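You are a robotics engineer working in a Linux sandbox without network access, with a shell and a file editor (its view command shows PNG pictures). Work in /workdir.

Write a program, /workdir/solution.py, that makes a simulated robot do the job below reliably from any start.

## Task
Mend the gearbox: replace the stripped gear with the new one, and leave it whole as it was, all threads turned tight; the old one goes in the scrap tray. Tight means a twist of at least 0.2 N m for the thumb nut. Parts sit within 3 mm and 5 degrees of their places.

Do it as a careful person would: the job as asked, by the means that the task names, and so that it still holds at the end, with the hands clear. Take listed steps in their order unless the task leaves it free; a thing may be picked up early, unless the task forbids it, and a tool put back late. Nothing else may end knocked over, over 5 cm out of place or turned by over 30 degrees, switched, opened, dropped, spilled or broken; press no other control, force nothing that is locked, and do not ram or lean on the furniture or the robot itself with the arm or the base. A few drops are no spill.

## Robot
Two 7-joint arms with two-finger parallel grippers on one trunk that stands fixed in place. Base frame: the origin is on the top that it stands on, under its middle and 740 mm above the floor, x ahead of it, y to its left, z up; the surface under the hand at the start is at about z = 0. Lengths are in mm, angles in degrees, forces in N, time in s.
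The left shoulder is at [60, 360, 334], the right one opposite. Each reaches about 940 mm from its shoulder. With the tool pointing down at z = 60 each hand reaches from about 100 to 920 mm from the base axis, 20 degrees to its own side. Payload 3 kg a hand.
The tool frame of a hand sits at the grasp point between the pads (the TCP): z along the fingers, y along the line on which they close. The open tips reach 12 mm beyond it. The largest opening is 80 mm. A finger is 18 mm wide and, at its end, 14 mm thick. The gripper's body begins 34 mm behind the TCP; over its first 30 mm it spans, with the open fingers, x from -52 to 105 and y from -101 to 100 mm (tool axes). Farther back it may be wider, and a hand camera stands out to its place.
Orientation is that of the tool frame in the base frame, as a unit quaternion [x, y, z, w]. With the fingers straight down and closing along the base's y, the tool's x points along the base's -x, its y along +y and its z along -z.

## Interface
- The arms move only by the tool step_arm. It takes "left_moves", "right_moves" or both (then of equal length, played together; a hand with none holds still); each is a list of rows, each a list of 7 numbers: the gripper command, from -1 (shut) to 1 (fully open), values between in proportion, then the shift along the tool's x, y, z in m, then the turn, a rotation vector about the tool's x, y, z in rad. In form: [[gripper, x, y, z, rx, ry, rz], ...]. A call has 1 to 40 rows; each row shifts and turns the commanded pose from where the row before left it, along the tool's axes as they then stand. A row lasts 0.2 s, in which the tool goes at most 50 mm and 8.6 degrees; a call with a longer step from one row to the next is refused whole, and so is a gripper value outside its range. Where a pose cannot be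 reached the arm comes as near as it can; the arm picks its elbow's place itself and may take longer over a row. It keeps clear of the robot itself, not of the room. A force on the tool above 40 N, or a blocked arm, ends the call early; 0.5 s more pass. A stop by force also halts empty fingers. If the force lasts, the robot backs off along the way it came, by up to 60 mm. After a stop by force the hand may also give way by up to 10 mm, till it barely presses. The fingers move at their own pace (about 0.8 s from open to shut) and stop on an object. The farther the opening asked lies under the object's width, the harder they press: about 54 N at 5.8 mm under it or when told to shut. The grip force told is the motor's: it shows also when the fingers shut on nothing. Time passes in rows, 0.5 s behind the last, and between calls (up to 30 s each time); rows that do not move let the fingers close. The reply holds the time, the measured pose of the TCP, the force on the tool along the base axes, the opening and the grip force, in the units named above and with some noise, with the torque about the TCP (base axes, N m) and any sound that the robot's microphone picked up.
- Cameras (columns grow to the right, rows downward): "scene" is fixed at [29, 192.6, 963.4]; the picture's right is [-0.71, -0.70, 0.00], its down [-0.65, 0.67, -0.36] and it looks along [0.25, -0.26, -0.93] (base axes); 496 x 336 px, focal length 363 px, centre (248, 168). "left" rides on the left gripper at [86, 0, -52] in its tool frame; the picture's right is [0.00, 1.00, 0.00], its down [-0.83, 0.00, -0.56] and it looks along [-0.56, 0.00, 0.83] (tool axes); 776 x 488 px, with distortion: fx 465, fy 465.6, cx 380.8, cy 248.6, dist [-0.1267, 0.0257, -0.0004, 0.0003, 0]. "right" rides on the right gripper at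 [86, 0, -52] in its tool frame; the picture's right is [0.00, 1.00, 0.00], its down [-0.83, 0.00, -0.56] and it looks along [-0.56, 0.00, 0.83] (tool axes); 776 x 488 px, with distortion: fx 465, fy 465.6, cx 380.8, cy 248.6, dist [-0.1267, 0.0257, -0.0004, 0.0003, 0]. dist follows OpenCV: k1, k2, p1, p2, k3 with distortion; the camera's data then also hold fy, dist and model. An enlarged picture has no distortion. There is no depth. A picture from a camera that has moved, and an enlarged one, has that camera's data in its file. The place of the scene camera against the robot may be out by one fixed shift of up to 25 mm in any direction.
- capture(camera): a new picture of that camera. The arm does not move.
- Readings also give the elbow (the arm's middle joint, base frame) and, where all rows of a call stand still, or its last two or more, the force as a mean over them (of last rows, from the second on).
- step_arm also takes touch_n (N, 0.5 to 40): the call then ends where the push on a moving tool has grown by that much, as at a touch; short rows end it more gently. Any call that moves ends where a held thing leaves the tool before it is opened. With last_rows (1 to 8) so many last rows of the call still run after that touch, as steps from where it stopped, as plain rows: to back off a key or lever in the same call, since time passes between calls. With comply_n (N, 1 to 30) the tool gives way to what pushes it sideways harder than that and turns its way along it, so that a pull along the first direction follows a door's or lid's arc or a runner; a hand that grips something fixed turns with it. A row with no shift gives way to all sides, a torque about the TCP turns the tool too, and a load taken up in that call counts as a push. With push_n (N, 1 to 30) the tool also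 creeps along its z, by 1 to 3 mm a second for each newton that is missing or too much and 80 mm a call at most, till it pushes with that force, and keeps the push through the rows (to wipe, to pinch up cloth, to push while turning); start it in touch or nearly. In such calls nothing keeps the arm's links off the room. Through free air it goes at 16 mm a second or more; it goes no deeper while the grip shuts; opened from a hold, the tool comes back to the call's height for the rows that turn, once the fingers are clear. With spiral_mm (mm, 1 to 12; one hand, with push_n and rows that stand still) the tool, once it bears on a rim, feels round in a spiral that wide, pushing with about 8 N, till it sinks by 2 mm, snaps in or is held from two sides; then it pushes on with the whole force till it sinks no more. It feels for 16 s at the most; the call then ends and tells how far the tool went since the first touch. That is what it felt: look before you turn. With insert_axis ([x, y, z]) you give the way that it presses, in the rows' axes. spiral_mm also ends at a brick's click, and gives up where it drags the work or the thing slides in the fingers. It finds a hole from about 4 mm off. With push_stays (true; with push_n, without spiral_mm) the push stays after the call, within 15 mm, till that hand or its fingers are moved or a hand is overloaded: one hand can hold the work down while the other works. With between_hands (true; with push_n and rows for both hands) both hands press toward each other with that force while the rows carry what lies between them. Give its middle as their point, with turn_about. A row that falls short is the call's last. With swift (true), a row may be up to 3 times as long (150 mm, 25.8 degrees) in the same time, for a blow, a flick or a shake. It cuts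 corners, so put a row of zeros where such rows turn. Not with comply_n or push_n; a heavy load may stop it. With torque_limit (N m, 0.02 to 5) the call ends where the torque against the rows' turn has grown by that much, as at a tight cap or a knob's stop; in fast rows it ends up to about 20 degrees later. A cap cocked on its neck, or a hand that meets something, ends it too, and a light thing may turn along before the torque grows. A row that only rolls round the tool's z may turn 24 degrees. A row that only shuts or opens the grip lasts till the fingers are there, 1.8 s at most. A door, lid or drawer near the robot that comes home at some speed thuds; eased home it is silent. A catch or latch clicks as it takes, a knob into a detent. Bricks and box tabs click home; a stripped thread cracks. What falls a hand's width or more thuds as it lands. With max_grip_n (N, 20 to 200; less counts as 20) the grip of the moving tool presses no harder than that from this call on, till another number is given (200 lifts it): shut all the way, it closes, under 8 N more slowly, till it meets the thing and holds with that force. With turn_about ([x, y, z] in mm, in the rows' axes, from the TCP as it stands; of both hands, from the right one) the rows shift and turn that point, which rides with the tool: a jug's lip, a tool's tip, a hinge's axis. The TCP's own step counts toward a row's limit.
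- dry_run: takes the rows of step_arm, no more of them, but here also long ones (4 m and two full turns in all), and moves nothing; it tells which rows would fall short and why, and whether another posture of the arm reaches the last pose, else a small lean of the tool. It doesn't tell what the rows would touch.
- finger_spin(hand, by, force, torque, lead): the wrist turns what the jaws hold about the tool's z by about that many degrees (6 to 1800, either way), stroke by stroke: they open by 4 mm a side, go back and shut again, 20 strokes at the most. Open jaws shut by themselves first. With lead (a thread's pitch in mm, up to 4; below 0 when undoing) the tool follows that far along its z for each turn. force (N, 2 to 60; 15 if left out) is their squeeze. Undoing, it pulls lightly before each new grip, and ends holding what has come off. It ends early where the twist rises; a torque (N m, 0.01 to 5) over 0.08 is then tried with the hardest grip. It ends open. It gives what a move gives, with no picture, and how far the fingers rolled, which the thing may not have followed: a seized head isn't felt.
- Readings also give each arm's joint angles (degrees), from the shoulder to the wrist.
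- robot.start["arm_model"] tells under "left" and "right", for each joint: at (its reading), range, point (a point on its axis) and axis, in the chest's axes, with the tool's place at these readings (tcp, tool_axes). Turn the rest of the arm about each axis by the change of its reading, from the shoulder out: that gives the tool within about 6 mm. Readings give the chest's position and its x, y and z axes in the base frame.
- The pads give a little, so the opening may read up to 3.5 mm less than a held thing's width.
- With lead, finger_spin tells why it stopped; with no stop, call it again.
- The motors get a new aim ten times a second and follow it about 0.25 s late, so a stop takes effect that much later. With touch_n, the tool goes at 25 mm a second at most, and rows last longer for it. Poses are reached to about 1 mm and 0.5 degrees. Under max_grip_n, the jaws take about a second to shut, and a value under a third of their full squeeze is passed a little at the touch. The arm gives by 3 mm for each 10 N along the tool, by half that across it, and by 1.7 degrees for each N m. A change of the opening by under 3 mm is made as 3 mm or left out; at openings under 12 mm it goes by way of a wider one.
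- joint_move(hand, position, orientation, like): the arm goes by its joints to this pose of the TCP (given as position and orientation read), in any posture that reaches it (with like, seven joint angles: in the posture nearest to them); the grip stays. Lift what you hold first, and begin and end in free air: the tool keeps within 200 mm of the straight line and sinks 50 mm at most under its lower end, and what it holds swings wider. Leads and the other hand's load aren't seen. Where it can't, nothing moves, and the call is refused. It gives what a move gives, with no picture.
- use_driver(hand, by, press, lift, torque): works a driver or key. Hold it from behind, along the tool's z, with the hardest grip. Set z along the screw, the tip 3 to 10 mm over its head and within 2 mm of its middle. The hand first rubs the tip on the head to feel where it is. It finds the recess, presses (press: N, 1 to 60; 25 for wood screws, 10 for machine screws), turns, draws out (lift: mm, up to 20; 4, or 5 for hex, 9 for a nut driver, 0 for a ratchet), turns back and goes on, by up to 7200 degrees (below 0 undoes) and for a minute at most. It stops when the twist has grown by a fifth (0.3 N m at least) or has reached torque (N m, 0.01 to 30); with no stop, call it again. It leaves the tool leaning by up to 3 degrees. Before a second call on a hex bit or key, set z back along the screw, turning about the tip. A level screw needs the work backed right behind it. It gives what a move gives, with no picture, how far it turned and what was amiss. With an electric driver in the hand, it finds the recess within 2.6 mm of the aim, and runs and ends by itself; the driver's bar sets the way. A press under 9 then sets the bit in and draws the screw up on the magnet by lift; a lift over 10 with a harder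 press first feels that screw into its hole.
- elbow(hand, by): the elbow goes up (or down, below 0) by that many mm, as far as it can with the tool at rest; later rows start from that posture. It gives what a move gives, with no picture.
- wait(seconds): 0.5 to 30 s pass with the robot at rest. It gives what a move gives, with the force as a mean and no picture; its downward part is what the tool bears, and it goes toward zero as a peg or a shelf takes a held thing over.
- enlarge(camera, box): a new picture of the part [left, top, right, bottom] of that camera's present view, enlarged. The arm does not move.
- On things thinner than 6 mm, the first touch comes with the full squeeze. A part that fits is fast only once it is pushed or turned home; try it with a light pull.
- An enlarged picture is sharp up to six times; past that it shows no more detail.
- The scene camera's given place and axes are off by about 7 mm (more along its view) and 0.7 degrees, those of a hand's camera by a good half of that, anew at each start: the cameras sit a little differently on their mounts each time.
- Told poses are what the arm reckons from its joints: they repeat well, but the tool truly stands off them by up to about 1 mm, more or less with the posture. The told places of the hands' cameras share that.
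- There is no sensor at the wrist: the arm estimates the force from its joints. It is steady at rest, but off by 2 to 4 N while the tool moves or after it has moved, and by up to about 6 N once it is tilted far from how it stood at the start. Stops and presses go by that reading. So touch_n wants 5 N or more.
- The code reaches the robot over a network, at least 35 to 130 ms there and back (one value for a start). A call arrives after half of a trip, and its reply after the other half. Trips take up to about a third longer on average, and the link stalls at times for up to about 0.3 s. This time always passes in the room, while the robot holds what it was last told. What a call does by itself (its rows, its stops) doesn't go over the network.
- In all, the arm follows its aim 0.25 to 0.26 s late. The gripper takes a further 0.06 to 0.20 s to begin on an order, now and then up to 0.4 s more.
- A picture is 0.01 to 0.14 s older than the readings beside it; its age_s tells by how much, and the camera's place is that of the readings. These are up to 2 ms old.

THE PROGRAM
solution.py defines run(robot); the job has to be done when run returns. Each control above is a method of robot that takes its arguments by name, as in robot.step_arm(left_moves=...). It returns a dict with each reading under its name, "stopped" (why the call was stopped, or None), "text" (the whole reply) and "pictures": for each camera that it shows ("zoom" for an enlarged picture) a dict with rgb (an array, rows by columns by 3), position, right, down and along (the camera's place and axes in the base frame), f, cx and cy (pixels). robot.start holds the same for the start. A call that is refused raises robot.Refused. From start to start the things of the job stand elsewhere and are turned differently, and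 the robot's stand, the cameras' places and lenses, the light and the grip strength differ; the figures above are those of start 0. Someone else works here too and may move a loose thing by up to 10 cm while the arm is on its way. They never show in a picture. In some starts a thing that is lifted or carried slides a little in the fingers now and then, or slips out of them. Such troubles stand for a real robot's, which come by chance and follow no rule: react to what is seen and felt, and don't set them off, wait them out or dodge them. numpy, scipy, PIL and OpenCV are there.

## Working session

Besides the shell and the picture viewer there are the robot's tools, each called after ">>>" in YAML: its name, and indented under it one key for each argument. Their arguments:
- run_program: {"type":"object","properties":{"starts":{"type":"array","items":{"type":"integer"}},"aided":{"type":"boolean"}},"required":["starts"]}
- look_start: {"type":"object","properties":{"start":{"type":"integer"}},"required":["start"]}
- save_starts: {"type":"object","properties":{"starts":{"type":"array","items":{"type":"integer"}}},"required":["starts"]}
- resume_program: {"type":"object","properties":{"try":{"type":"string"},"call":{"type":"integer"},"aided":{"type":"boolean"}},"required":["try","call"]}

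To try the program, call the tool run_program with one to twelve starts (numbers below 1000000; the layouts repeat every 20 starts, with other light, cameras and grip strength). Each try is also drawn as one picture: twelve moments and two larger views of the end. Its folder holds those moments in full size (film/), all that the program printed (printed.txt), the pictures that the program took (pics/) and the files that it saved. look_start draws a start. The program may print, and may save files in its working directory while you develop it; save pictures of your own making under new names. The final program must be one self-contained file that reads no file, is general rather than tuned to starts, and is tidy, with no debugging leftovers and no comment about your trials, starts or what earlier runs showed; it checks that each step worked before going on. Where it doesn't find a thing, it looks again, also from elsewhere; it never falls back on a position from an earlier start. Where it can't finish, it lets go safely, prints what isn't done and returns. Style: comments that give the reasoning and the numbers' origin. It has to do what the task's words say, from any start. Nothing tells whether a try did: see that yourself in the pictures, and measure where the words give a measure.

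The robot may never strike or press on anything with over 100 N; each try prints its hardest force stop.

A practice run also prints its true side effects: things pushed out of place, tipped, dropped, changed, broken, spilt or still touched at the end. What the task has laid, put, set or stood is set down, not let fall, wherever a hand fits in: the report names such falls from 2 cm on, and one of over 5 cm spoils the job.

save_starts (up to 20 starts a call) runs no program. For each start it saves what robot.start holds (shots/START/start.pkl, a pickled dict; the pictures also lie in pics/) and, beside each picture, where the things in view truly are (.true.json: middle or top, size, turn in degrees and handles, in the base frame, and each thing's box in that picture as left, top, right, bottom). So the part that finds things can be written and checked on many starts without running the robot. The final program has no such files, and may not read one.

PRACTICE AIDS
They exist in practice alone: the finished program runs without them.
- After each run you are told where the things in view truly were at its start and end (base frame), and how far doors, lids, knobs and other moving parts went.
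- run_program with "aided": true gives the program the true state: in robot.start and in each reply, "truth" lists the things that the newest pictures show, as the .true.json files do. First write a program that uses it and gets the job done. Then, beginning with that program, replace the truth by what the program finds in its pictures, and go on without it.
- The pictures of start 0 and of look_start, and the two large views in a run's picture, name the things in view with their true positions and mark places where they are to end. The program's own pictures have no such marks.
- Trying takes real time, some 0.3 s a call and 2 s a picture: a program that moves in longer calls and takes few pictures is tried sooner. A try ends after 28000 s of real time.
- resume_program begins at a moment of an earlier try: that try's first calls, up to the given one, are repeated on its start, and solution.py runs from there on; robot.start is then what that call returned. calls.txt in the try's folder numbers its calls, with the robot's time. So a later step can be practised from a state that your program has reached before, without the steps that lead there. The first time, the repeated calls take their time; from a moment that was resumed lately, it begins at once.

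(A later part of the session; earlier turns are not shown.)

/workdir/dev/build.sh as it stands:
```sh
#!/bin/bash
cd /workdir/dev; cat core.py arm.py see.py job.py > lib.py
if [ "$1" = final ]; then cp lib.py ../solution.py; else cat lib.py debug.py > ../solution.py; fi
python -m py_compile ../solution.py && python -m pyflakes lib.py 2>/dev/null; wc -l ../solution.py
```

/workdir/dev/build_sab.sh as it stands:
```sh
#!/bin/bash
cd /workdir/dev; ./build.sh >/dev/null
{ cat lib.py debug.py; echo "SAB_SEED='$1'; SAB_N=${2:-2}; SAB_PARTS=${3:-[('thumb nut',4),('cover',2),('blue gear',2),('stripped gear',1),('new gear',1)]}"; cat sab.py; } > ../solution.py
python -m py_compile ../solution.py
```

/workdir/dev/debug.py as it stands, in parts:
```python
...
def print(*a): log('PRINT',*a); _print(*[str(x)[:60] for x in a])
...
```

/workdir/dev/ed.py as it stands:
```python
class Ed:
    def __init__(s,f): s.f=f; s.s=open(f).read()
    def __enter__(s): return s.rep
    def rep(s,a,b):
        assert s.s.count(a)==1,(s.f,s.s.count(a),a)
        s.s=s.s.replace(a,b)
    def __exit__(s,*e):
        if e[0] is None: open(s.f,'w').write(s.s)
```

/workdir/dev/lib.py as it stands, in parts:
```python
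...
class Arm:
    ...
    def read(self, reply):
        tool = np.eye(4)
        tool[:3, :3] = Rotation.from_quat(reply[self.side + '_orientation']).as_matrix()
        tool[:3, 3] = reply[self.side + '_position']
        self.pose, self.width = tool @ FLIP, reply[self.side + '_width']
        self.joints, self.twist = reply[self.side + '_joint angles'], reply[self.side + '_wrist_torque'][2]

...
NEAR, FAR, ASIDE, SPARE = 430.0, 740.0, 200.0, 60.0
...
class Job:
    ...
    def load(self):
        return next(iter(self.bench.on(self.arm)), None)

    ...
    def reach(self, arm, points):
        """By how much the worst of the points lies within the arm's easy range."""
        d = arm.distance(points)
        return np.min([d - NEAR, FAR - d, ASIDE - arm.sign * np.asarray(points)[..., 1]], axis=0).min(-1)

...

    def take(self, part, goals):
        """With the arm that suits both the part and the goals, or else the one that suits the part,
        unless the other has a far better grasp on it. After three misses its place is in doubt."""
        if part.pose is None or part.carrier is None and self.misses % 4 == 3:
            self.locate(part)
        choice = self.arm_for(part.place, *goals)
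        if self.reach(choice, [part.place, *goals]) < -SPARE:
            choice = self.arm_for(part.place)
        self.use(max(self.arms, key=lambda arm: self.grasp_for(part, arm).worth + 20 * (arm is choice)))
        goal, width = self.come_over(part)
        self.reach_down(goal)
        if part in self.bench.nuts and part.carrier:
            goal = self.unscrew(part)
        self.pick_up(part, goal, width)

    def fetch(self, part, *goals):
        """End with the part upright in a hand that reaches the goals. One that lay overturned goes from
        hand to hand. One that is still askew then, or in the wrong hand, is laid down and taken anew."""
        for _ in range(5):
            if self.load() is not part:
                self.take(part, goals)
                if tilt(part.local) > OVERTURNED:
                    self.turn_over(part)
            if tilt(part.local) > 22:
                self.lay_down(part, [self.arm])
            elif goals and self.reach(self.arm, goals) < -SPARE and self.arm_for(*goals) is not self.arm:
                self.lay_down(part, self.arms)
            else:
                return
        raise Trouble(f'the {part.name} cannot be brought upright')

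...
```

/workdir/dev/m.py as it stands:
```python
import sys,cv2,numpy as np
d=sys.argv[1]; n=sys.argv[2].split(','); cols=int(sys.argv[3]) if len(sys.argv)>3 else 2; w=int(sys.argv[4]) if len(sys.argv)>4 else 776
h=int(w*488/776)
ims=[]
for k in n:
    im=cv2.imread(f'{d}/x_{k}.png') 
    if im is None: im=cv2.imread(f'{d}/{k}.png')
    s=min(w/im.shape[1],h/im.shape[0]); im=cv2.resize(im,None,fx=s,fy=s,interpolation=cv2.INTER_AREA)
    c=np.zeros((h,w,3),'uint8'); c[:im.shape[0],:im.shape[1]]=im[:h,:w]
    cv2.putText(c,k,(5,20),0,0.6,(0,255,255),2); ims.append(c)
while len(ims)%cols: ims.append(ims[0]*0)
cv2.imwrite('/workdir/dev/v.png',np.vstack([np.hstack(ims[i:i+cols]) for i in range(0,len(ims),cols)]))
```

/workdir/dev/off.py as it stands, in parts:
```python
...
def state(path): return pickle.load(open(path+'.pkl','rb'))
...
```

```bash
cd /workdir/dev; grep -h "TEXT" ../runs/04[12]_*/log.txt | sed -E 's/^\[[^]]*\] //' | cut -c1-150 | sort | uniq -c | sort -rn | head; ./build.sh final; awk 'length>120{print FILENAME": "FNR}' ../solution.py; python -m pyflakes ../solution.py; grep -n -iE "debug|trial|start [0-9]|run [0-9]|truth|open\(|pickle" ../solution.py
```

```text
1646 ../solution.py
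python3.13: No module named pyflakes
```

View /workdir/runs/042_start135/film.png

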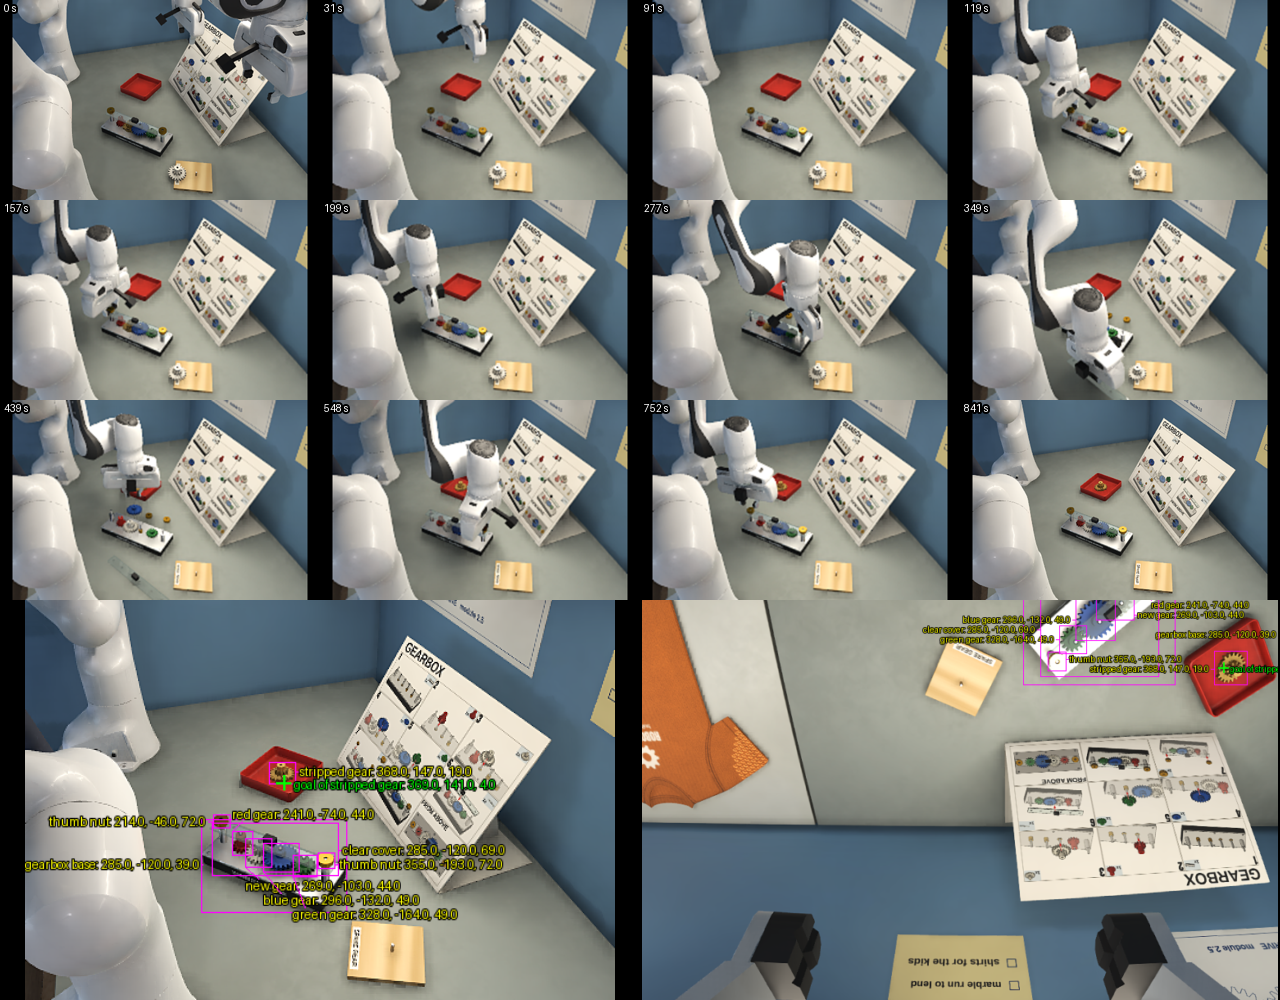

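```bash
cd /workdir/dev; cat > unused.py <<'EOF'
import ast,re,collections
src=open('/workdir/dev/lib.py').read(); t=ast.parse(src)
names=collections.Counter()
for n in ast.walk(t):
    if isinstance(n,ast.Name) and isinstance(n.ctx,ast.Load): names[n.id]+=1
    if isinstance(n,ast.Attribute) and isinstance(n.ctx,ast.Load): names[n.attr]+=1
for n in ast.walk(t):
    if isinstance(n,(ast.FunctionDef,ast.ClassDef)) and not names[n.name] and n.name[:2]!='__': print('def',n.name)
    if isinstance(n,ast.Attribute) and isinstance(n.ctx,ast.Store) and not names[n.attr]: print('attr',n.attr)
    if isinstance(n,ast.Name) and isinstance(n.ctx,ast.Store) and not names[n.id] and n.id!='_': print('name',n.id)
    if isinstance(n,ast.FunctionDef):
        used={m.id for m in ast.walk(n) if isinstance(m,ast.Name) and isinstance(m.ctx,ast.Load)}
        for a in n.args.args:
            if a.arg not in used and a.arg!='self': print('arg',n.name,a.arg)
        for m in ast.walk(n):
            if isinstance(m,ast.Name) and isinstance(m.ctx,ast.Store) and m.id not in used and m.id!='_': print('local',n.name,m.id)
EOF
python unused.py; ./build_sab.sh c
```

```text
def run
```

>>> run_program:
  starts: [4,19,6,2,7,11,14,16]
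  aided: true

```text
start 4: the program ran to its end; ended at 803 s after 356 calls; force stops 0; side effects: none; picture: runs/043_start4/film.png
truly, at the start (base frame, mm): gearbox base middle [305.0, 7.0, 39.0], turned -72.0 degrees; red gear middle [285.0, 67.0, 44.0], turned -72.0 degrees; new gear middle [341.0, -213.0, 22.0], turned 167.0 degrees; blue gear middle [310.0, -9.0, 49.0], turned -72.0 degrees; green gear middle [324.0, -52.0, 49.0], turned -72.0 degrees; clear cover middle [305.0, 7.0, 70.0], turned -72.0 degrees; thumb nut middle [273.0, 104.0, 72.0], turned -72.0 degrees; thumb nut middle [337.0, -90.0, 72.0], turned -72.0 degrees; stripped gear middle [300.0, 29.0, 44.0], turned -72.0 degrees; scrap top [343.0, 295.0, 4.0], turned -74.0 degrees; gear board middle [353.0, -277.0, 12.0], turned -57.0 degrees; gearbox leaflet middle [588.0, 23.0, 133.0], turned -82.0 degrees; scrap tray middle [343.0, 295.0, 14.0], turned -74.0 degrees
truly, at the end (base frame, mm): gearbox base middle [305.0, 7.0, 39.0], turned -71.0 degrees; red gear middle [284.0, 67.0, 44.0], turned -74.0 degrees; new gear middle [297.0, 29.0, 44.0], turned 109.0 degrees; blue gear middle [310.0, -9.0, 49.0], turned -72.0 degrees; green gear middle [324.0, -52.0, 49.0], turned -70.0 degrees; clear cover middle [305.0, 7.0, 70.0], turned -71.0 degrees; thumb nut middle [238.0, 225.0, 7.0], turned -105.0 degrees; stripped gear middle [342.0, 296.0, 19.0], turned 15.0 degrees; scrap top [343.0, 295.0, 4.0], turned -74.0 degrees
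the cover slipped out of the fingers
the thumb nut slipped out of the fingers
the thumb nut is nowhere to be seen
the thumb nut is nowhere to be seen
the thumb nut is nowhere to be seen
the thumb nut is nowhere to be seen
the thumb nut is nowhere to be seen
the thumb nut is nowhere to be seen
the thumb nut is nowhere to be seen
the thumb nut is nowhere to be seen
the thumb nut is nowhere to be seen
the thumb nut is nowhere to be seen
the thumb nut is nowhere to be seen
Not done: screwing on a thumb nut, and all that comes after

start 19: the program ran to its end; ended at 1028 s after 443 calls; force stops 0; side effects: none; picture: runs/043_start19/film.png
truly, at the start (base frame, mm): gearbox base middle [332.0, -37.0, 39.0], turned -86.0 degrees; red gear middle [327.0, 26.0, 44.0], turned -86.0 degrees; new gear middle [295.0, -286.0, 24.0], turned 36.0 degrees; blue gear middle [333.0, -54.0, 49.0], turned -86.0 degrees; green gear middle [337.0, -99.0, 49.0], turned -86.0 degrees; clear cover middle [332.0, -37.0, 70.0], turned -86.0 degrees; thumb nut middle [324.0, 65.0, 72.0], turned -86.0 degrees; thumb nut middle [340.0, -139.0, 72.0], turned -86.0 degrees; stripped gear middle [333.0, -14.0, 44.0], turned -86.0 degrees; scrap top [242.0, 238.0, 4.0], turned -112.0 degrees; gearbox leaflet middle [534.0, -80.0, 133.0], turned -97.0 degrees
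truly, at the end (base frame, mm): gearbox base middle [333.0, -36.0, 39.0], turned -85.0 degrees; red gear middle [327.0, 26.0, 44.0], turned -85.0 degrees; new gear middle [331.0, -14.0, 44.0], turned 24.0 degrees; blue gear middle [334.0, -53.0, 49.0], turned -167.0 degrees; green gear middle [338.0, -98.0, 49.0], turned -84.0 degrees; clear cover middle [333.0, -37.0, 69.0], turned -85.0 degrees; thumb nut middle [324.0, 65.0, 72.0], turned -33.0 degrees; thumb nut middle [342.0, -138.0, 72.0], turned 120.0 degrees; stripped gear middle [245.0, 234.0, 19.0], turned -135.0 degrees; scrap top [242.0, 238.0, 4.0], turned -112.0 degrees
the new gear slipped out of the fingers
the thumb nut slipped out of the fingers
the fingers met something on their way down
The gearbox is mended, and the stripped gear lies in the scr

start 6: the program ran to its end; ended at 1319 s after 635 calls; force stops 0; side effects: none; picture: runs/043_start6/film.png
truly, at the start (base frame, mm): gearbox base middle [193.0, -118.0, 39.0], turned -60.0 degrees; red gear middle [161.0, -64.0, 44.0], turned -60.0 degrees; new gear middle [348.0, -356.0, 24.0], turned 68.0 degrees; blue gear middle [201.0, -133.0, 49.0], turned -60.0 degrees; green gear middle [224.0, -172.0, 49.0], turned -60.0 degrees; clear cover middle [193.0, -118.0, 70.0], turned -60.0 degrees; thumb nut middle [142.0, -30.0, 72.0], turned -60.0 degrees; thumb nut middle [244.0, -206.0, 72.0], turned -60.0 degrees; stripped gear middle [184.0, -97.0, 44.0], turned -60.0 degrees; scrap top [292.0, 165.0, 4.0], turned -115.0 degrees; gearbox leaflet middle [579.0, -122.0, 133.0], turned -91.0 degrees; gear board middle [333.0, -328.0, 12.0], turned -82.0 degrees
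truly, at the end (base frame, mm): gearbox base middle [192.0, -115.0, 39.0], turned -60.0 degrees; red gear middle [161.0, -60.0, 44.0], turned -60.0 degrees; new gear middle [180.0, -95.0, 44.0], turned -133.0 degrees; blue gear middle [200.0, -129.0, 49.0], turned -125.0 degrees; green gear middle [223.0, -168.0, 49.0], turned -60.0 degrees; clear cover middle [192.0, -115.0, 69.0], turned -60.0 degrees; thumb nut middle [141.0, -26.0, 72.0], turned -44.0 degrees; thumb nut middle [243.0, -203.0, 72.0], turned 155.0 degrees; stripped gear middle [287.0, 168.0, 19.0], turned 81.0 degrees; scrap top [292.0, 165.0, 4.0], turned -115.0 degrees
the new gear slipped out of the fingers
the blue gear slipped out of the fingers
The gearbox is mended, and the stripped gear lies in the scr

start 2: the program ran to its end; ended at 1007 s after 437 calls; force stops 0; side effects: none; picture: runs/043_start2/film.png
truly, at the start (base frame, mm): gearbox base middle [316.0, 56.0, 39.0], turned -116.0 degrees; red gear middle [344.0, 113.0, 44.0], turned -116.0 degrees; new gear middle [224.0, -170.0, 23.0], turned -14.0 degrees; blue gear middle [308.0, 41.0, 49.0], turned -116.0 degrees; green gear middle [288.0, 1.0, 49.0], turned -116.0 degrees; clear cover middle [316.0, 56.0, 70.0], turned -116.0 degrees; thumb nut middle [361.0, 148.0, 72.0], turned -116.0 degrees; thumb nut middle [271.0, -35.0, 72.0], turned -116.0 degrees; stripped gear middle [329.0, 76.0, 44.0], turned -116.0 degrees; scrap top [273.0, 289.0, 4.0], turned -62.0 degrees; gearbox leaflet middle [526.0, 41.0, 133.0], turned -88.0 degrees; scrap tray middle [273.0, 289.0, 14.0], turned -62.0 degrees; gear board middle [218.0, -227.0, 12.0], turned -107.0 degrees
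truly, at the end (base frame, mm): gearbox base middle [316.0, 58.0, 39.0], turned -118.0 degrees; red gear middle [346.0, 113.0, 44.0], turned -116.0 degrees; new gear middle [327.0, 78.0, 44.0], turned 134.0 degrees; blue gear middle [309.0, 43.0, 49.0], turned -3.0 degrees; green gear middle [287.0, 3.0, 49.0], turned -118.0 degrees; clear cover middle [317.0, 57.0, 69.0], turned -118.0 degrees; thumb nut middle [364.0, 148.0, 72.0], turned -13.0 degrees; thumb nut middle [269.0, -32.0, 72.0], turned -146.0 degrees; stripped gear middle [276.0, 285.0, 19.0], turned -150.0 degrees; scrap top [273.0, 289.0, 4.0], turned -62.0 degrees
the new gear has moved
the new gear stopped 2 mm over its place
the blue gear slipped out of the fingers
the thumb nut slipped out of the fingers
The gearbox is mended, and the stripped gear lies in the scr

start 7: the program ran to its end; ended at 931 s after 398 calls; force stops 0; side effects: none; picture: runs/043_start7/film.png
truly, at the start (base frame, mm): gearbox base middle [361.0, -71.0, 39.0], turned -89.0 degrees; red gear middle [360.0, -8.0, 44.0], turned -89.0 degrees; new gear middle [294.0, -332.0, 21.0], turned 121.0 degrees; blue gear middle [361.0, -88.0, 49.0], turned -89.0 degrees; green gear middle [362.0, -133.0, 49.0], turned -89.0 degrees; clear cover middle [361.0, -71.0, 70.0], turned -89.0 degrees; thumb nut middle [359.0, 31.0, 72.0], turned -89.0 degrees; thumb nut middle [363.0, -173.0, 72.0], turned -89.0 degrees; stripped gear middle [364.0, -48.0, 44.0], turned -89.0 degrees; scrap top [296.0, 192.0, 4.0], turned -113.0 degrees; gear board middle [353.0, -271.0, 12.0], turned -89.0 degrees; gearbox leaflet middle [575.0, -79.0, 133.0], turned -92.0 degrees; scrap tray middle [296.0, 192.0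, 14.0], turned -113.0 degrees
truly, at the end (base frame, mm): gearbox base middle [363.0, -71.0, 39.0], turned -89.0 degrees; red gear middle [361.0, -8.0, 44.0], turned -87.0 degrees; new gear middle [362.0, -48.0, 44.0], turned 55.0 degrees; blue gear middle [363.0, -88.0, 49.0], turned -72.0 degrees; green gear middle [364.0, -133.0, 49.0], turned -88.0 degrees; clear cover middle [363.0, -71.0, 69.0], turned -89.0 degrees; thumb nut middle [361.0, 31.0, 72.0], turned -113.0 degrees; thumb nut middle [365.0, -173.0, 72.0], turned 126.0 degrees; stripped gear middle [293.0, 195.0, 19.0], turned 15.0 degrees; scrap top [296.0, 193.0, 4.0], turned -113.0 degrees
the stripped gear slipped out of the fingers
the cover slipped out of the fingers
The gearbox is mended, and the stripped gear lies in the scr

start 11: the program ran to its end; ended at 946 s after 400 calls; force stops 0; side effects: none; picture: runs/043_start11/film.png
truly, at the start (base frame, mm): gearbox base middle [244.0, 33.0, 39.0], turned -107.0 degrees; red gear middle [262.0, 94.0, 44.0], turned -107.0 degrees; new gear middle [370.0, -212.0, 22.0], turned -46.0 degrees; blue gear middle [239.0, 17.0, 49.0], turned -107.0 degrees; green gear middle [226.0, -26.0, 49.0], turned -107.0 degrees; clear cover middle [244.0, 33.0, 70.0], turned -107.0 degrees; thumb nut middle [273.0, 131.0, 72.0], turned -107.0 degrees; thumb nut middle [214.0, -64.0, 72.0], turned -107.0 degrees; stripped gear middle [253.0, 55.0, 44.0], turned -107.0 degrees; scrap top [291.0, 296.0, 4.0], turned -101.0 degrees; gearbox leaflet middle [585.0, 11.0, 133.0], turned -84.0 degrees; scrap tray middle [291.0, 296.0, 14.0], turned -101.0 degrees
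truly, at the end (base frame, mm): gearbox base middle [245.0, 33.0, 39.0], turned -107.0 degrees; red gear middle [264.0, 94.0, 44.0], turned -107.0 degrees; new gear middle [252.0, 56.0, 44.0], turned 37.0 degrees; blue gear middle [241.0, 17.0, 49.0], turned 40.0 degrees; green gear middle [227.0, -26.0, 49.0], turned -107.0 degrees; clear cover middle [245.0, 34.0, 69.0], turned -107.0 degrees; thumb nut middle [275.0, 131.0, 72.0], turned -154.0 degrees; thumb nut middle [215.0, -64.0, 72.0], turned 83.0 degrees; stripped gear middle [294.0, 295.0, 19.0], turned -149.0 degrees; scrap top [291.0, 296.0, 4.0], turned -101.0 degrees
the new gear slipped out of the fingers
the blue gear slipped out of the fingers
The gearbox is mended, and the stripped gear lies in the scr

start 14: the program ran to its end; ended at 991 s after 426 calls; force stops 1, the hardest at 40 N; side effects: none; picture: runs/043_start14/film.png
truly, at the start (base frame, mm): gearbox base middle [275.0, -20.0, 39.0], turned -116.0 degrees; red gear middle [302.0, 37.0, 44.0], turned -116.0 degrees; new gear middle [347.0, -262.0, 24.0], turned 40.0 degrees; blue gear middle [267.0, -35.0, 49.0], turned -116.0 degrees; green gear middle [247.0, -75.0, 49.0], turned -116.0 degrees; clear cover middle [275.0, -20.0, 70.0], turned -116.0 degrees; thumb nut middle [320.0, 72.0, 72.0], turned -116.0 degrees; thumb nut middle [229.0, -111.0, 72.0], turned -116.0 degrees; stripped gear middle [287.0, 0.0, 44.0], turned -116.0 degrees; scrap top [349.0, 205.0, 4.0], turned 19.0 degrees; gear board middle [389.0, -258.0, 12.0], turned -83.0 degrees; gearbox leaflet middle [601.0, -30.0, 133.0], turned -95.0 degrees; scrap tray middle [349.0, 205.0, 14.0], turned 19.0 degrees
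truly, at the end (base frame, mm): gearbox base middle [273.0, -19.0, 39.0], turned -117.0 degrees; red gear middle [302.0, 37.0, 44.0], turned -124.0 degrees; new gear middle [284.0, 2.0, 44.0], turned 102.0 degrees; blue gear middle [266.0, -34.0, 49.0], turned -19.0 degrees; green gear middle [246.0, -74.0, 49.0], turned -118.0 degrees; clear cover middle [273.0, -19.0, 69.0], turned -117.0 degrees; thumb nut middle [319.0, 72.0, 72.0], turned -142.0 degrees; thumb nut middle [227.0, -110.0, 72.0], turned -137.0 degrees; stripped gear middle [349.0, 202.0, 19.0], turned -150.0 degrees; scrap top [349.0, 205.0, 4.0], turned 19.0 degrees
the new gear slipped out of the fingers
the blue gear slipped out of the fingers
stopped in row 12 (left hand): the force on the tool passed 
The gearbox is mended, and the stripped gear lies in the scr

start 16: the program ran to its end; ended at 1193 s after 525 calls; force stops 0; side effects: none; picture: runs/043_start16/film.png
truly, at the start (base frame, mm): gearbox base middle [227.0, 69.0, 39.0], turned -39.0 degrees; red gear middle [178.0, 108.0, 44.0], turned -39.0 degrees; new gear middle [328.0, -216.0, 22.0], turned 34.0 degrees; blue gear middle [240.0, 58.0, 49.0], turned -39.0 degrees; green gear middle [275.0, 30.0, 49.0], turned -39.0 degrees; clear cover middle [227.0, 69.0, 70.0], turned -39.0 degrees; thumb nut middle [147.0, 133.0, 72.0], turned -39.0 degrees; thumb nut middle [306.0, 5.0, 72.0], turned -39.0 degrees; stripped gear middle [211.0, 86.0, 44.0], turned -39.0 degrees; scrap top [322.0, 333.0, 4.0], turned -82.0 degrees; gearbox leaflet middle [537.0, 27.0, 133.0], turned -84.0 degrees; scrap tray middle [322.0, 333.0, 14.0], turned -82.0 degrees
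truly, at the end (base frame, mm): gearbox base middle [226.0, 68.0, 39.0], turned -40.0 degrees; red gear middle [178.0, 108.0, 44.0], turned -40.0 degrees; new gear middle [209.0, 83.0, 44.0], turned 68.0 degrees; blue gear middle [239.0, 57.0, 49.0], turned -40.0 degrees; green gear middle [274.0, 28.0, 49.0], turned -39.0 degrees; clear cover middle [226.0, 68.0, 69.0], turned -40.0 degrees; thumb nut middle [148.0, 133.0, 72.0], turned -148.0 degrees; thumb nut middle [305.0, 3.0, 72.0], turned -163.0 degrees; stripped gear middle [318.0, 335.0, 19.0], turned 54.0 degrees; scrap top [321.0, 333.0, 4.0], turned -82.0 degrees
the stripped gear slipped out of the fingers
the new gear cannot be brought upright
the new gear cannot be brought upright
the thumb nut slipped out of the fingers
The gearbox is mended, and the stripped gear lies in the scr
```

```bash
cd /workdir/dev; grep -E "PLAN|PRINT|new gear|grasp" ../runs/043_start16/log.txt | awk '/REFIT new gear/{p=1} p' | cut -c1-170 | grep -vE "grasp [lr] .*xx" | head -48; grep -E "PLAN|DROP" ../runs/043_start16/log.txt
```

```text
[162 446s] REFIT new gear
[162 446s]     grasp l 24 [ 332. -218.   41.] yaw -112 tilt 16 askew 0 w 18 body 37.0 tips 2.0
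[162 446s]     grasp r 21 [ 333. -217.   41.] yaw 49 tilt 18 askew 6 w 18 body 36.0 tips 1.8
[168 466s]     grasp l 24 [ 332. -218.   41.] yaw -112 tilt 16 askew 0 w 18 body 37.0 tips 2.0
[170 471s]   see_loose new gear True at [ 327. -217.   23.] err [-0.7 -1.1  1.2] yaw 0.0 tilt 16.3/17   3.2s [0.86,0.26,0.28,0.83,0.87,0.33,0.37,0.22,0.26,0.25,0.26,0.24,
[170 471s]     grasp l 24 [ 331. -220.   40.] yaw -108 tilt 16 askew 0 w 18 body 37.0 tips 2.0
[172 478s] PICK_UP new gear
[175 481s]   see_held new gear True at [ 327. -217.   43.] err [-0.7 -0.5  0.1] yaw 0.1 tilt 16.8/17  [ -0.8  -0.3 -33.2  -0.5   0.7  69.8] 0.2s [0.82]
[175 481s] SET_DOWN new gear
[181 491s]   see_loose new gear True at [ 406. -253.   15.] err [-1.1 -0.8  0.2] yaw -0.3 tilt 0.1/0   3.4s [0.82,0.82,0.81,0.31,0.35,0.21,0.25,0.21,0.23,0.19,0.23,0.17,0
[181 491s]     grasp l 23 [ 406. -253.   33.] yaw -94 tilt 0 askew 0 w 18 body 20.0 tips 2.0
[181 491s]     grasp r 22 [ 406. -253.   33.] yaw 66 tilt 0 askew 0 w 18 body 37.0 tips 2.0
[181 491s]     grasp l 23 [ 406. -253.   33.] yaw -94 tilt 0 askew 0 w 18 body 20.0 tips 2.0
[183 496s]   see_loose new gear True at [ 406. -253.   15.] err [-0.7 -1.1  0.3] yaw -0.2 tilt 0.0/0   3.1s [0.86,0.85,0.86,0.29,0.34,0.21,0.26,0.22,0.22,0.2,0.18,0.22,0.
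[183 496s]     grasp l 23 [ 406. -253.   33.] yaw -94 tilt 0 askew 0 w 18 body 20.0 tips 2.0
[185 504s] PICK_UP new gear
[188 506s]   see_held new gear True at [ 406. -253.   35.] err [-1.  -1.1  0. ] yaw -0.2 tilt 0.2/0  [ -0.3   0.1 -33.5   0.2   0.2  99.9] 0.2s [0.84]
[188 506s] SET_DOWN new gear
[194 515s]   see_loose new gear True at [ 406. -252.   15.] err [-0.2 -1.2  0.4] yaw 0.4 tilt 0.0/0   3.7s [0.82,0.83,0.82,0.32,0.36,0.19,0.23,0.23,0.26,0.21,0.17,0.19,0.
[194 515s]     grasp l 24 [ 406. -252.   33.] yaw -100 tilt 0 askew 0 w 18 body 23.0 tips 2.0
[194 515s]     grasp r 22 [ 406. -252.   33.] yaw 60 tilt 0 askew 0 w 18 body 37.0 tips 2.0
[194 515s]     grasp l 24 [ 406. -252.   33.] yaw -100 tilt 0 askew 0 w 18 body 23.0 tips 2.0
[196 521s]   see_loose new gear True at [ 406. -252.   15.] err [-0.1 -1.1  0.3] yaw 0.4 tilt 0.0/0   3.6s [0.83,0.83,0.83,0.31,0.33,0.22,0.23,0.21,0.21,0.2,0.26,0.17,0.1
[196 521s]     grasp l 24 [ 406. -252.   33.] yaw -100 tilt 0 askew 0 w 18 body 22.0 tips 2.0
[198 528s] PICK_UP new gear
[201 531s]   see_held new gear True at [ 405. -252.   35.] err [-0.6 -0.1  0.5] yaw 0.5 tilt 0.3/0  [  0.2   0.1 -32.6  -0.    0.  100.2] 0.3s [0.84]
[201 531s] SET_DOWN new gear
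[207 540s]   see_loose new gear True at [ 407. -252.   15.] err [ 0.  -1.1  0.5] yaw 0.1 tilt 0.0/0   3.3s [0.85,0.84,0.85,0.29,0.33,0.25,0.23,0.21,0.23,0.21,0.22,0.17,0.
[207 540s]     grasp l 24 [ 407. -252.   33.] yaw -100 tilt 0 askew 0 w 18 body 21.0 tips 2.0
[207 540s]     grasp r 23 [ 407. -252.   33.] yaw 60 tilt 0 askew 0 w 18 body 37.0 tips 2.0
[207 540s]     grasp l 24 [ 407. -252.   33.] yaw -100 tilt 0 askew 0 w 18 body 21.0 tips 2.0
[209 545s]   see_loose new gear True at [ 407. -252.   15.] err [-0.1 -1.1  0.4] yaw 0.1 tilt 0.0/0   3.3s [0.85,0.85,0.85,0.3,0.35,0.19,0.22,0.19,0.21,0.18,0.18,0.19,0.2
[209 545s]     grasp l 24 [ 407. -252.   33.] yaw -100 tilt 0 askew 0 w 18 body 21.0 tips 2.0
[211 553s] PICK_UP new gear
[214 556s]   see_held new gear True at [ 407. -253.   36.] err [-0.8 -0.7  0.6] yaw 0.4 tilt 0.2/0  [  0.3   0.1 -33.    0.2   0.2 100.2] 0.2s [0.82]
[214 556s] SET_DOWN new gear
[220 564s]   see_loose new gear True at [ 407. -252.   15.] err [-0.5 -0.7  0.3] yaw 0.6 tilt 0.1/0   2.9s [0.84,0.84,0.84,0.3,0.33,0.21,0.24,0.2,0.21,0.19,0.21,0.16,0.19
[220 564s]     grasp l 24 [ 407. -252.   33.] yaw -99 tilt 0 askew 0 w 18 body 22.0 tips 2.0
[220 564s]     grasp r 23 [ 407. -252.   33.] yaw 61 tilt 0 askew 0 w 18 body 37.0 tips 2.0
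[220 564s]     grasp l 24 [ 407. -252.   33.] yaw -99 tilt 0 askew 0 w 18 body 22.0 tips 2.0
[222 568s]   see_loose new gear True at [ 406. -252.   15.] err [-0.6 -1.   0.2] yaw 0.5 tilt 0.0/0   3.5s [0.84,0.84,0.84,0.28,0.37,0.22,0.21,0.24,0.25,0.2,0.2,0.19,0.19
[222 568s]     grasp l 24 [ 406. -252.   33.] yaw -99 tilt 0 askew 0 w 18 body 22.0 tips 2.0
[224 576s] PICK_UP new gear
[227 579s]   see_held new gear True at [ 406. -252.   35.] err [-0.7 -1.4  0.8] yaw 0.6 tilt 0.2/0  [  0.5   0.  -33.    0.2   0.2 100. ] 0.3s [0.83]
[227 579s] SET_DOWN new gear
[233 588s]   see_loose new gear True at [ 406. -252.   15.] err [-0.5 -0.7  0.3] yaw 0.4 tilt 0.1/0   3.4s [0.83,0.83,0.83,0.26,0.35,0.23,0.27,0.23,0.23,0.15,0.17,0.21,0.
[233 588s] PRINT the new gear cannot be brought upright
[234 593s] REFIT new gear
[0 0s] PLAN {('thumb nut', 2), ('stripped gear', 0)}
[141 388s] PRINT DROP stripped gear [311. 314. 112.]
[371 856s] PRINT DROP thumb nut [272. 194.  70.]
```

```bash
cd /workdir/dev; n=$(grep -n "DROP thumb" ../runs/043_start4/log.txt | cut -d: -f1); sed -n "$((n-4)),$((n+20))p" ../runs/043_start4/log.txt | cut -c1-150; echo; n=$(grep -n "force on the tool passed" ../runs/043_start14/log.txt | head -1 | cut -d: -f1); sed -n "$((n-8)),$((n+2))p" ../runs/043_start14/log.txt | cut -c1-200
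```

```text
[235 567s]    l n=6 {'touch_n': 10} [ 224.6 -224.4   35. ] yaw -120.0 tilt 0.1 w 23.5 F [-1.0, -0.9, -2.1] T -0.02 j [ 47  42  27 111 -33  34 -24] ely
[235 567s] SLIDE_ON thumb nut
[236 570s]    l n=12  [ 324.5 -103.8  101. ] yaw -148.0 tilt 0.1 w 43.5 F [-1.5, -0.6, -0.5] T 0.02 j [ 20  26  38 129 -30  33 -67] ely 244 
[237 572s]    l n=1  [ 324.5 -103.9  100.8] yaw -148.0 tilt 0.3 w 0.0 F [-1.5, -0.6, -0.6] T 0.02 j [ 20  26  38 129 -30  33 -67] ely 244 
[237 572s] PRINT DROP thumb nut [ 324. -104.  101.]
[238 573s]    l n=2  [ 324.5 -103.9  100.8] yaw -148.0 tilt 0.3 w 0.0 F [-1.6, -0.6, -0.6] T 0.02 j [ 20  26  38 129 -30  33 -67] ely 244 
[238 573s] PRINT the thumb nut slipped out of the fingers
[238 573s] BACK_OFF
[239 574s]    l n=1  [ 324.5 -103.9  100.8] yaw -148.0 tilt 0.3 w 27.0 F [-1.5, -0.7, -0.5] T 0.02 j [ 20  26  38 129 -30  33 -67] ely 244 
[240 576s]    l n=6  [ 324.8 -104.4  140.1] yaw -148.0 tilt 0.4 w 27.0 F [-0.9, 1.4, -0.5] T -0.05 j [ 16  21  43 130 -24  37 -71] ely 259 
[240 576s] SCREW_ON thumb nut
[240 576s] SEARCH thumb nut
[241 581s]    l n=24  [349.6  -0.3 409.7] yaw 0.2 tilt 30.0 w 27.0 F [-0.8, -0.5, -0.5] T 0.03 j [  2  -5  38 111  22  97  38] ely 307 
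[242 581s] LOOK 47
[242 581s]   find thumb nut False    1.5s [0.53,0.39,0.4,0.43,0.47,0.44,0.52,0.48,0.43,0.4,0.52,0.51,0.52,0.52,0.47,0.48,0.54,0.51,0.47,0.55,0.59,0.66
[243 585s]    l n=6  [350.8   0.4 380.3] yaw -0.1 tilt 12.1 w 27.0 F [-1.8, -0.4, 1.5] T 0.04 j [  4 -16  40 123  18  79  37] ely 309 
[244 585s] LOOK 48
[244 585s]   find thumb nut False    1.5s [0.46,0.5,0.58,0.37,0.48,0.53,0.46,0.45,0.45,0.31,0.45,0.43,0.54,0.57,0.43,0.46,0.44,0.44,0.63,0.59,0.63,0.5
[245 589s]    l n=9  [ 379.3 -200.2  300. ] yaw -0.2 tilt 33.8 w 27.0 F [-3.3, 0.4, 1.5] T 0.0 j [21 40 44 79  3 88 61] ely 219 
[246 589s] LOOK 49
[246 589s]   find thumb nut False    1.3s [0.49,0.32,0.29,0.47,0.51,0.6,0.74,0.3,0.43,0.4,0.29,0.27,0.43,0.41,0.58,0.59,0.43,0.4,0.23,0.34,0.31,0.35,0
[247 594s]    l n=14  [378.1 199.8 301.9] yaw 0.2 tilt 34.3 w 27.0 F [-3.4, -1.2, -0.4] T -0.08 j [-18 -13  36 133  16  92  11] ely 311 
[248 594s] LOOK 50
[248 594s]   find thumb nut False    1.1s [0.0,0.0,0.0,0.0,0.0,0.0,0.0,0.0,0.0,0.4,0.33,0.33,0.57,0.61,0.46,0.41,0.29,0.33,0.46,0.3,0.33,0.46,0.53,0.4
[249 597s]    l n=9  [331.   -0.2 300.4] yaw 0.0 tilt 41.8 w 27.0 F [-3.2, 0.6, 0.6] T 0.11 j [ -5   6  48 119  23  89  36] ely 307 

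[294 733s]    l n=13 {'max_grip_n': 25} [ 227.7 -109.9   82.2] yaw 131.5 tilt 0.1 w 23.4 F [-5.8, 1.8, 0.8] T 0.22 j [  27   25   40  136  -34   29 -134] ely 226 
[295 738s]    l n=12  [ 229.7 -111.3   82.1] yaw -2.1 tilt 0.2 w 33.3 F [-1.4, -2.0, 0.6] T 0.16 j [ 71  19  -1 137   1  24  67] ely 189 
[296 741s]    l n=13 {'max_grip_n': 25} [ 227.8 -110.5   81.4] yaw 131.5 tilt 0.5 w 24.0 F [-1.8, 4.4, 3.8] T 0.14 j [  26   26   40  135  -36   29 -133] ely 226 
[297 746s]    l n=12  [ 228.3 -111.    80.6] yaw -2.3 tilt 0.3 w 33.0 F [-0.9, -1.3, -0.6] T 0.26 j [ 71  19   0 137   0  24  68] ely 189 
[298 749s]    l n=13 {'max_grip_n': 25} [ 228.  -110.1   80.3] yaw 131.6 tilt 0.1 w 24.3 F [-6.4, 1.1, 2.1] T 0.19 j [  25   26   41  135  -36   29 -132] ely 228 
[299 753s]    l n=12  [ 229.3 -110.7   80.7] yaw -1.9 tilt 0.4 w 33.3 F [-0.3, 0.1, -1.0] T 0.07 j [ 68  19   2 137  -1  24  69] ely 191 
[300 757s]    l n=13 {'max_grip_n': 25} [ 228.9 -111.4   79.9] yaw 131.7 tilt 0.3 w 23.7 F [-2.7, 0.8, 2.6] T 0.03 j [  26   27   41  135  -36   30 -133] ely 226 
[301 760s]    l n=12  [ 229.1 -111.8   79.6] yaw -2.4 tilt 0.1 w 33.6 F [-0.7, -1.7, 0.1] T 0.17 j [ 70  19   0 137   0  24  68] ely 188 
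[302 764s]    l n=13 {'max_grip_n': 25} [ 228.1 -111.2   79.8] yaw -177.3 tilt 0.3 w 24.3 F [1.3, -0.4, 0.2] T 0.31 j [ 36  23  32 136 -28  26 -87] ely 215 STOP stopped in row 12 (left hand): the forc
[302 764s] PRINT stopped in row 12 (left hand): the force on the tool passed its limit at 40 N (the readings are from after the stop); the commanded pose is now the measured one
[302 764s] BACK_OFF
```

```bash
cd /workdir/dev; cat > /tmp/q.py <<'EOF'
from off import *
for n in range(46,54):
    d=state(f'/workdir/runs/043_start4/v{n:03}')
    print(n,[(x['centre'],x.get('tilt')) for x in d['truth'] if x['name']=='thumb nut'])
EOF
PYTHONPATH=. python /tmp/q.py; grep -E "TEXT" ../runs/043_start4/log.txt | tail -3; python m.py ../runs/043_start4 v047,v048,v049,v051 2 640
```

```text
Traceback (most recent call last):
  File "/tmp/q.py", line 1, in <module>
    from off import *
  File "/workdir/dev/off.py", line 2, in <module>
    import sys,pickle,glob,cv2,numpy as np
ModuleNotFoundError: No module named 'cv2'
[ WARN:0@0.011] global loadsave.cpp:275 findDecoder imread_('../runs/043_start4/x_v047.png'): can't open/read file: check file path/integrity
[ WARN:0@0.026] global loadsave.cpp:275 findDecoder imread_('../runs/043_start4/x_v048.png'): can't open/read file: check file path/integrity
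[ WARN:0@0.039] global loadsave.cpp:275 findDecoder imread_('../runs/043_start4/x_v049.png'): can't open/read file: check file path/integrity
[ WARN:0@0.051] global loadsave.cpp:275 findDecoder imread_('../runs/043_start4/x_v051.png'): can't open/read file: check file path/integrity
```

View /workdir/dev/v.png

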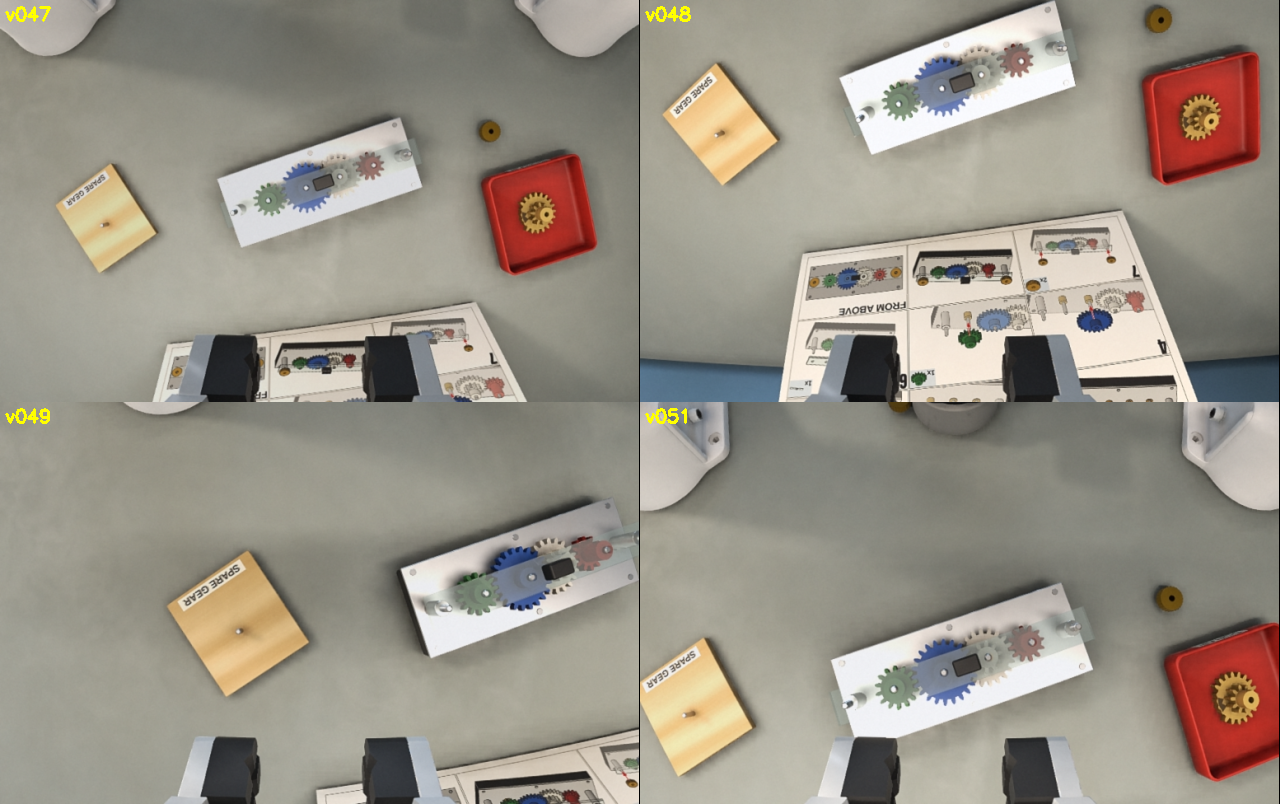

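```bash
cd /workdir/dev; cat > /tmp/e104.py <<'EOF'
from ed import Ed
with Ed('job.py') as rep:
    rep("    def take(self, part, goals):\n","    def take(self, part, goals, spare):\n")
    rep("        if self.reach(choice, [part.place, *goals]) < -SPARE:\n","        if self.reach(choice, [part.place, *goals]) < -spare:\n")
    rep("""        hand to hand. One that is still askew then, or in the wrong hand, is laid down and taken anew.\"\"\"
        for _ in range(5):
            if self.load() is not part:
                self.take(part, goals)
""","""        hand to hand. One that is still askew then, or in the wrong hand, is laid down and taken anew.
        The table may have no spot that suits both arms, so each round puts up with a worse reach.\"\"\"
        for spare in SPARE + 30 * np.arange(5):
            if self.load() is not part:
                self.take(part, goals, spare)
""")
    rep("self.reach(self.arm, goals) < -SPARE and","self.reach(self.arm, goals) < -spare and")
EOF
PYTHONPATH=.:$PYTHONPATH python /tmp/e104.py; ./build.sh; awk 'length>120{print FILENAME": "FNR}' lib.py
grep -E "SET_DOWN|PICK_UP|REFIT|SCREW_ON|SCRAP|SET_ASIDE|PRINT" ../runs/041_start116/log.txt | awk '{print $3,$4}' | uniq -c | tr '\n' ';' | tr -s ' '; echo; for d in ../runs/04[12]_*; do echo -n "${d:17}:$(grep -c PICK_UP $d/log.txt) "; done; echo; grep -E "see_loose|find " ../runs/043_start16/log.txt | awk '/407|406/{c++; if(c>1)next} {print}' | cut -c1-80 | head -24
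```

```text
1721 ../solution.py
 1 SET_ASIDE thumb; 1 PICK_UP thumb; 1 SET_DOWN thumb; 1 SET_ASIDE thumb; 1 PICK_UP thumb; 1 SET_DOWN thumb; 1 SET_ASIDE cover; 1 PICK_UP cover; 1 SET_DOWN cover; 1 SET_ASIDE blue; 1 PICK_UP blue; 1 SET_DOWN blue; 1 SCRAP stripped; 1 PICK_UP stripped; 1 SET_DOWN stripped; 1 REFIT new; 1 PICK_UP new; 1 SET_DOWN new; 1 PICK_UP new; 1 REFIT blue; 1 PICK_UP blue; 1 REFIT cover; 1 PICK_UP cover; 1 SCREW_ON thumb; 1 PICK_UP thumb; 1 SCREW_ON thumb; 1 PICK_UP thumb; 1 PRINT the; 1 SCREW_ON thumb; 1 PICK_UP thumb; 1 PRINT The;
112:10 113:10 114:11 115:10 116:12 117:11 118:10 119:10 120:10 121:11 122:10 123:10 124:10 125:11 126:11 127:10 128:10 129:10 130:11 131:12 132:10 133:10 134:10 135:10 
[4 9s]   find gearbox True at [225.  71.  39.] err [-2.3  1.8 -0.2] yaw 0.2 tilt
[4 9s]   find leaflet True at [509.  29. 132.] err [-28.5   2.2  -0.7] yaw 89.7 
[28 66s]   find scrap tray True at [320. 332.   5.] err [-1.8 -1.3  1.3] yaw 89.
[28 66s]   find gear board True at [ 259.5 -173.6   10.4] tilt 0.2   0.5s [0.78]
[28 66s]   find leaflet True at [511.  24. 136.] err [-26.2  -2.7   2.6] yaw 89.
[28 66s]   find new gear True at [ 328. -215.   24.] err [-0.   0.9  1.5] yaw -0
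[66 190s]   see_loose thumb nut True at [309. 209.   8.] err [ 0.7 -0.6  0.9] ya
[104 318s]   see_loose thumb nut True at [308. 140.   6.] err [ 0.2  0.3 -0.6] y
[118 344s]   see_loose cover True at [393. -70.   9.] err [ 0.8  0.9 -1.2] yaw 0
[132 368s]   see_loose blue gear True at [197. 252.  10.] err [ 0.  -0.8 -0.4] y
[146 396s]   find stripped gear True at [303. 298.  16.] err [-0.4 -0.7 -2.7] ya
[148 416s]   see_loose stripped gear True at [303. 296.  20.] err [-0.2 -2.9  0.
[150 423s]   see_loose stripped gear True at [303. 296.  20.] err [-0.2 -3.4  1.
[162 446s]   see_loose stripped gear True at [321. 333.  20.] err [ 3.3 -1.7  1.
[170 471s]   see_loose new gear True at [ 327. -217.   23.] err [-0.7 -1.1  1.2]
[181 491s]   see_loose new gear True at [ 406. -253.   15.] err [-1.1 -0.8  0.2]
[313 744s]   see_loose new gear True at [ 420. -252.   15.] err [-0.2 -0.8 -0.1]
[321 763s]   see_loose new gear True at [ 420. -252.   16.] err [ 0.5 -0.9  0.7]
[337 795s]   see_loose blue gear True at [197. 253.  10.] err [ 0.3 -0.3 -0.3] y
[351 821s]   see_loose cover True at [393. -70.   9.] err [ 0.8  0.9 -1.2] yaw 0
[365 845s]   see_loose thumb nut True at [308. 210.   6.] err [ 0.4  0.5 -0.5] y
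[376 864s]   find thumb nut True at [301. 207.   6.] err [ 0.4  1.  -0.9] yaw -0
[378 873s]   see_loose thumb nut True at [301. 206.   7.] err [0.3 0.3 0.1] yaw 
[380 876s]   see_loose thumb nut True at [301. 206.   7.] err [ 0.5  0.2 -0. ] y
```

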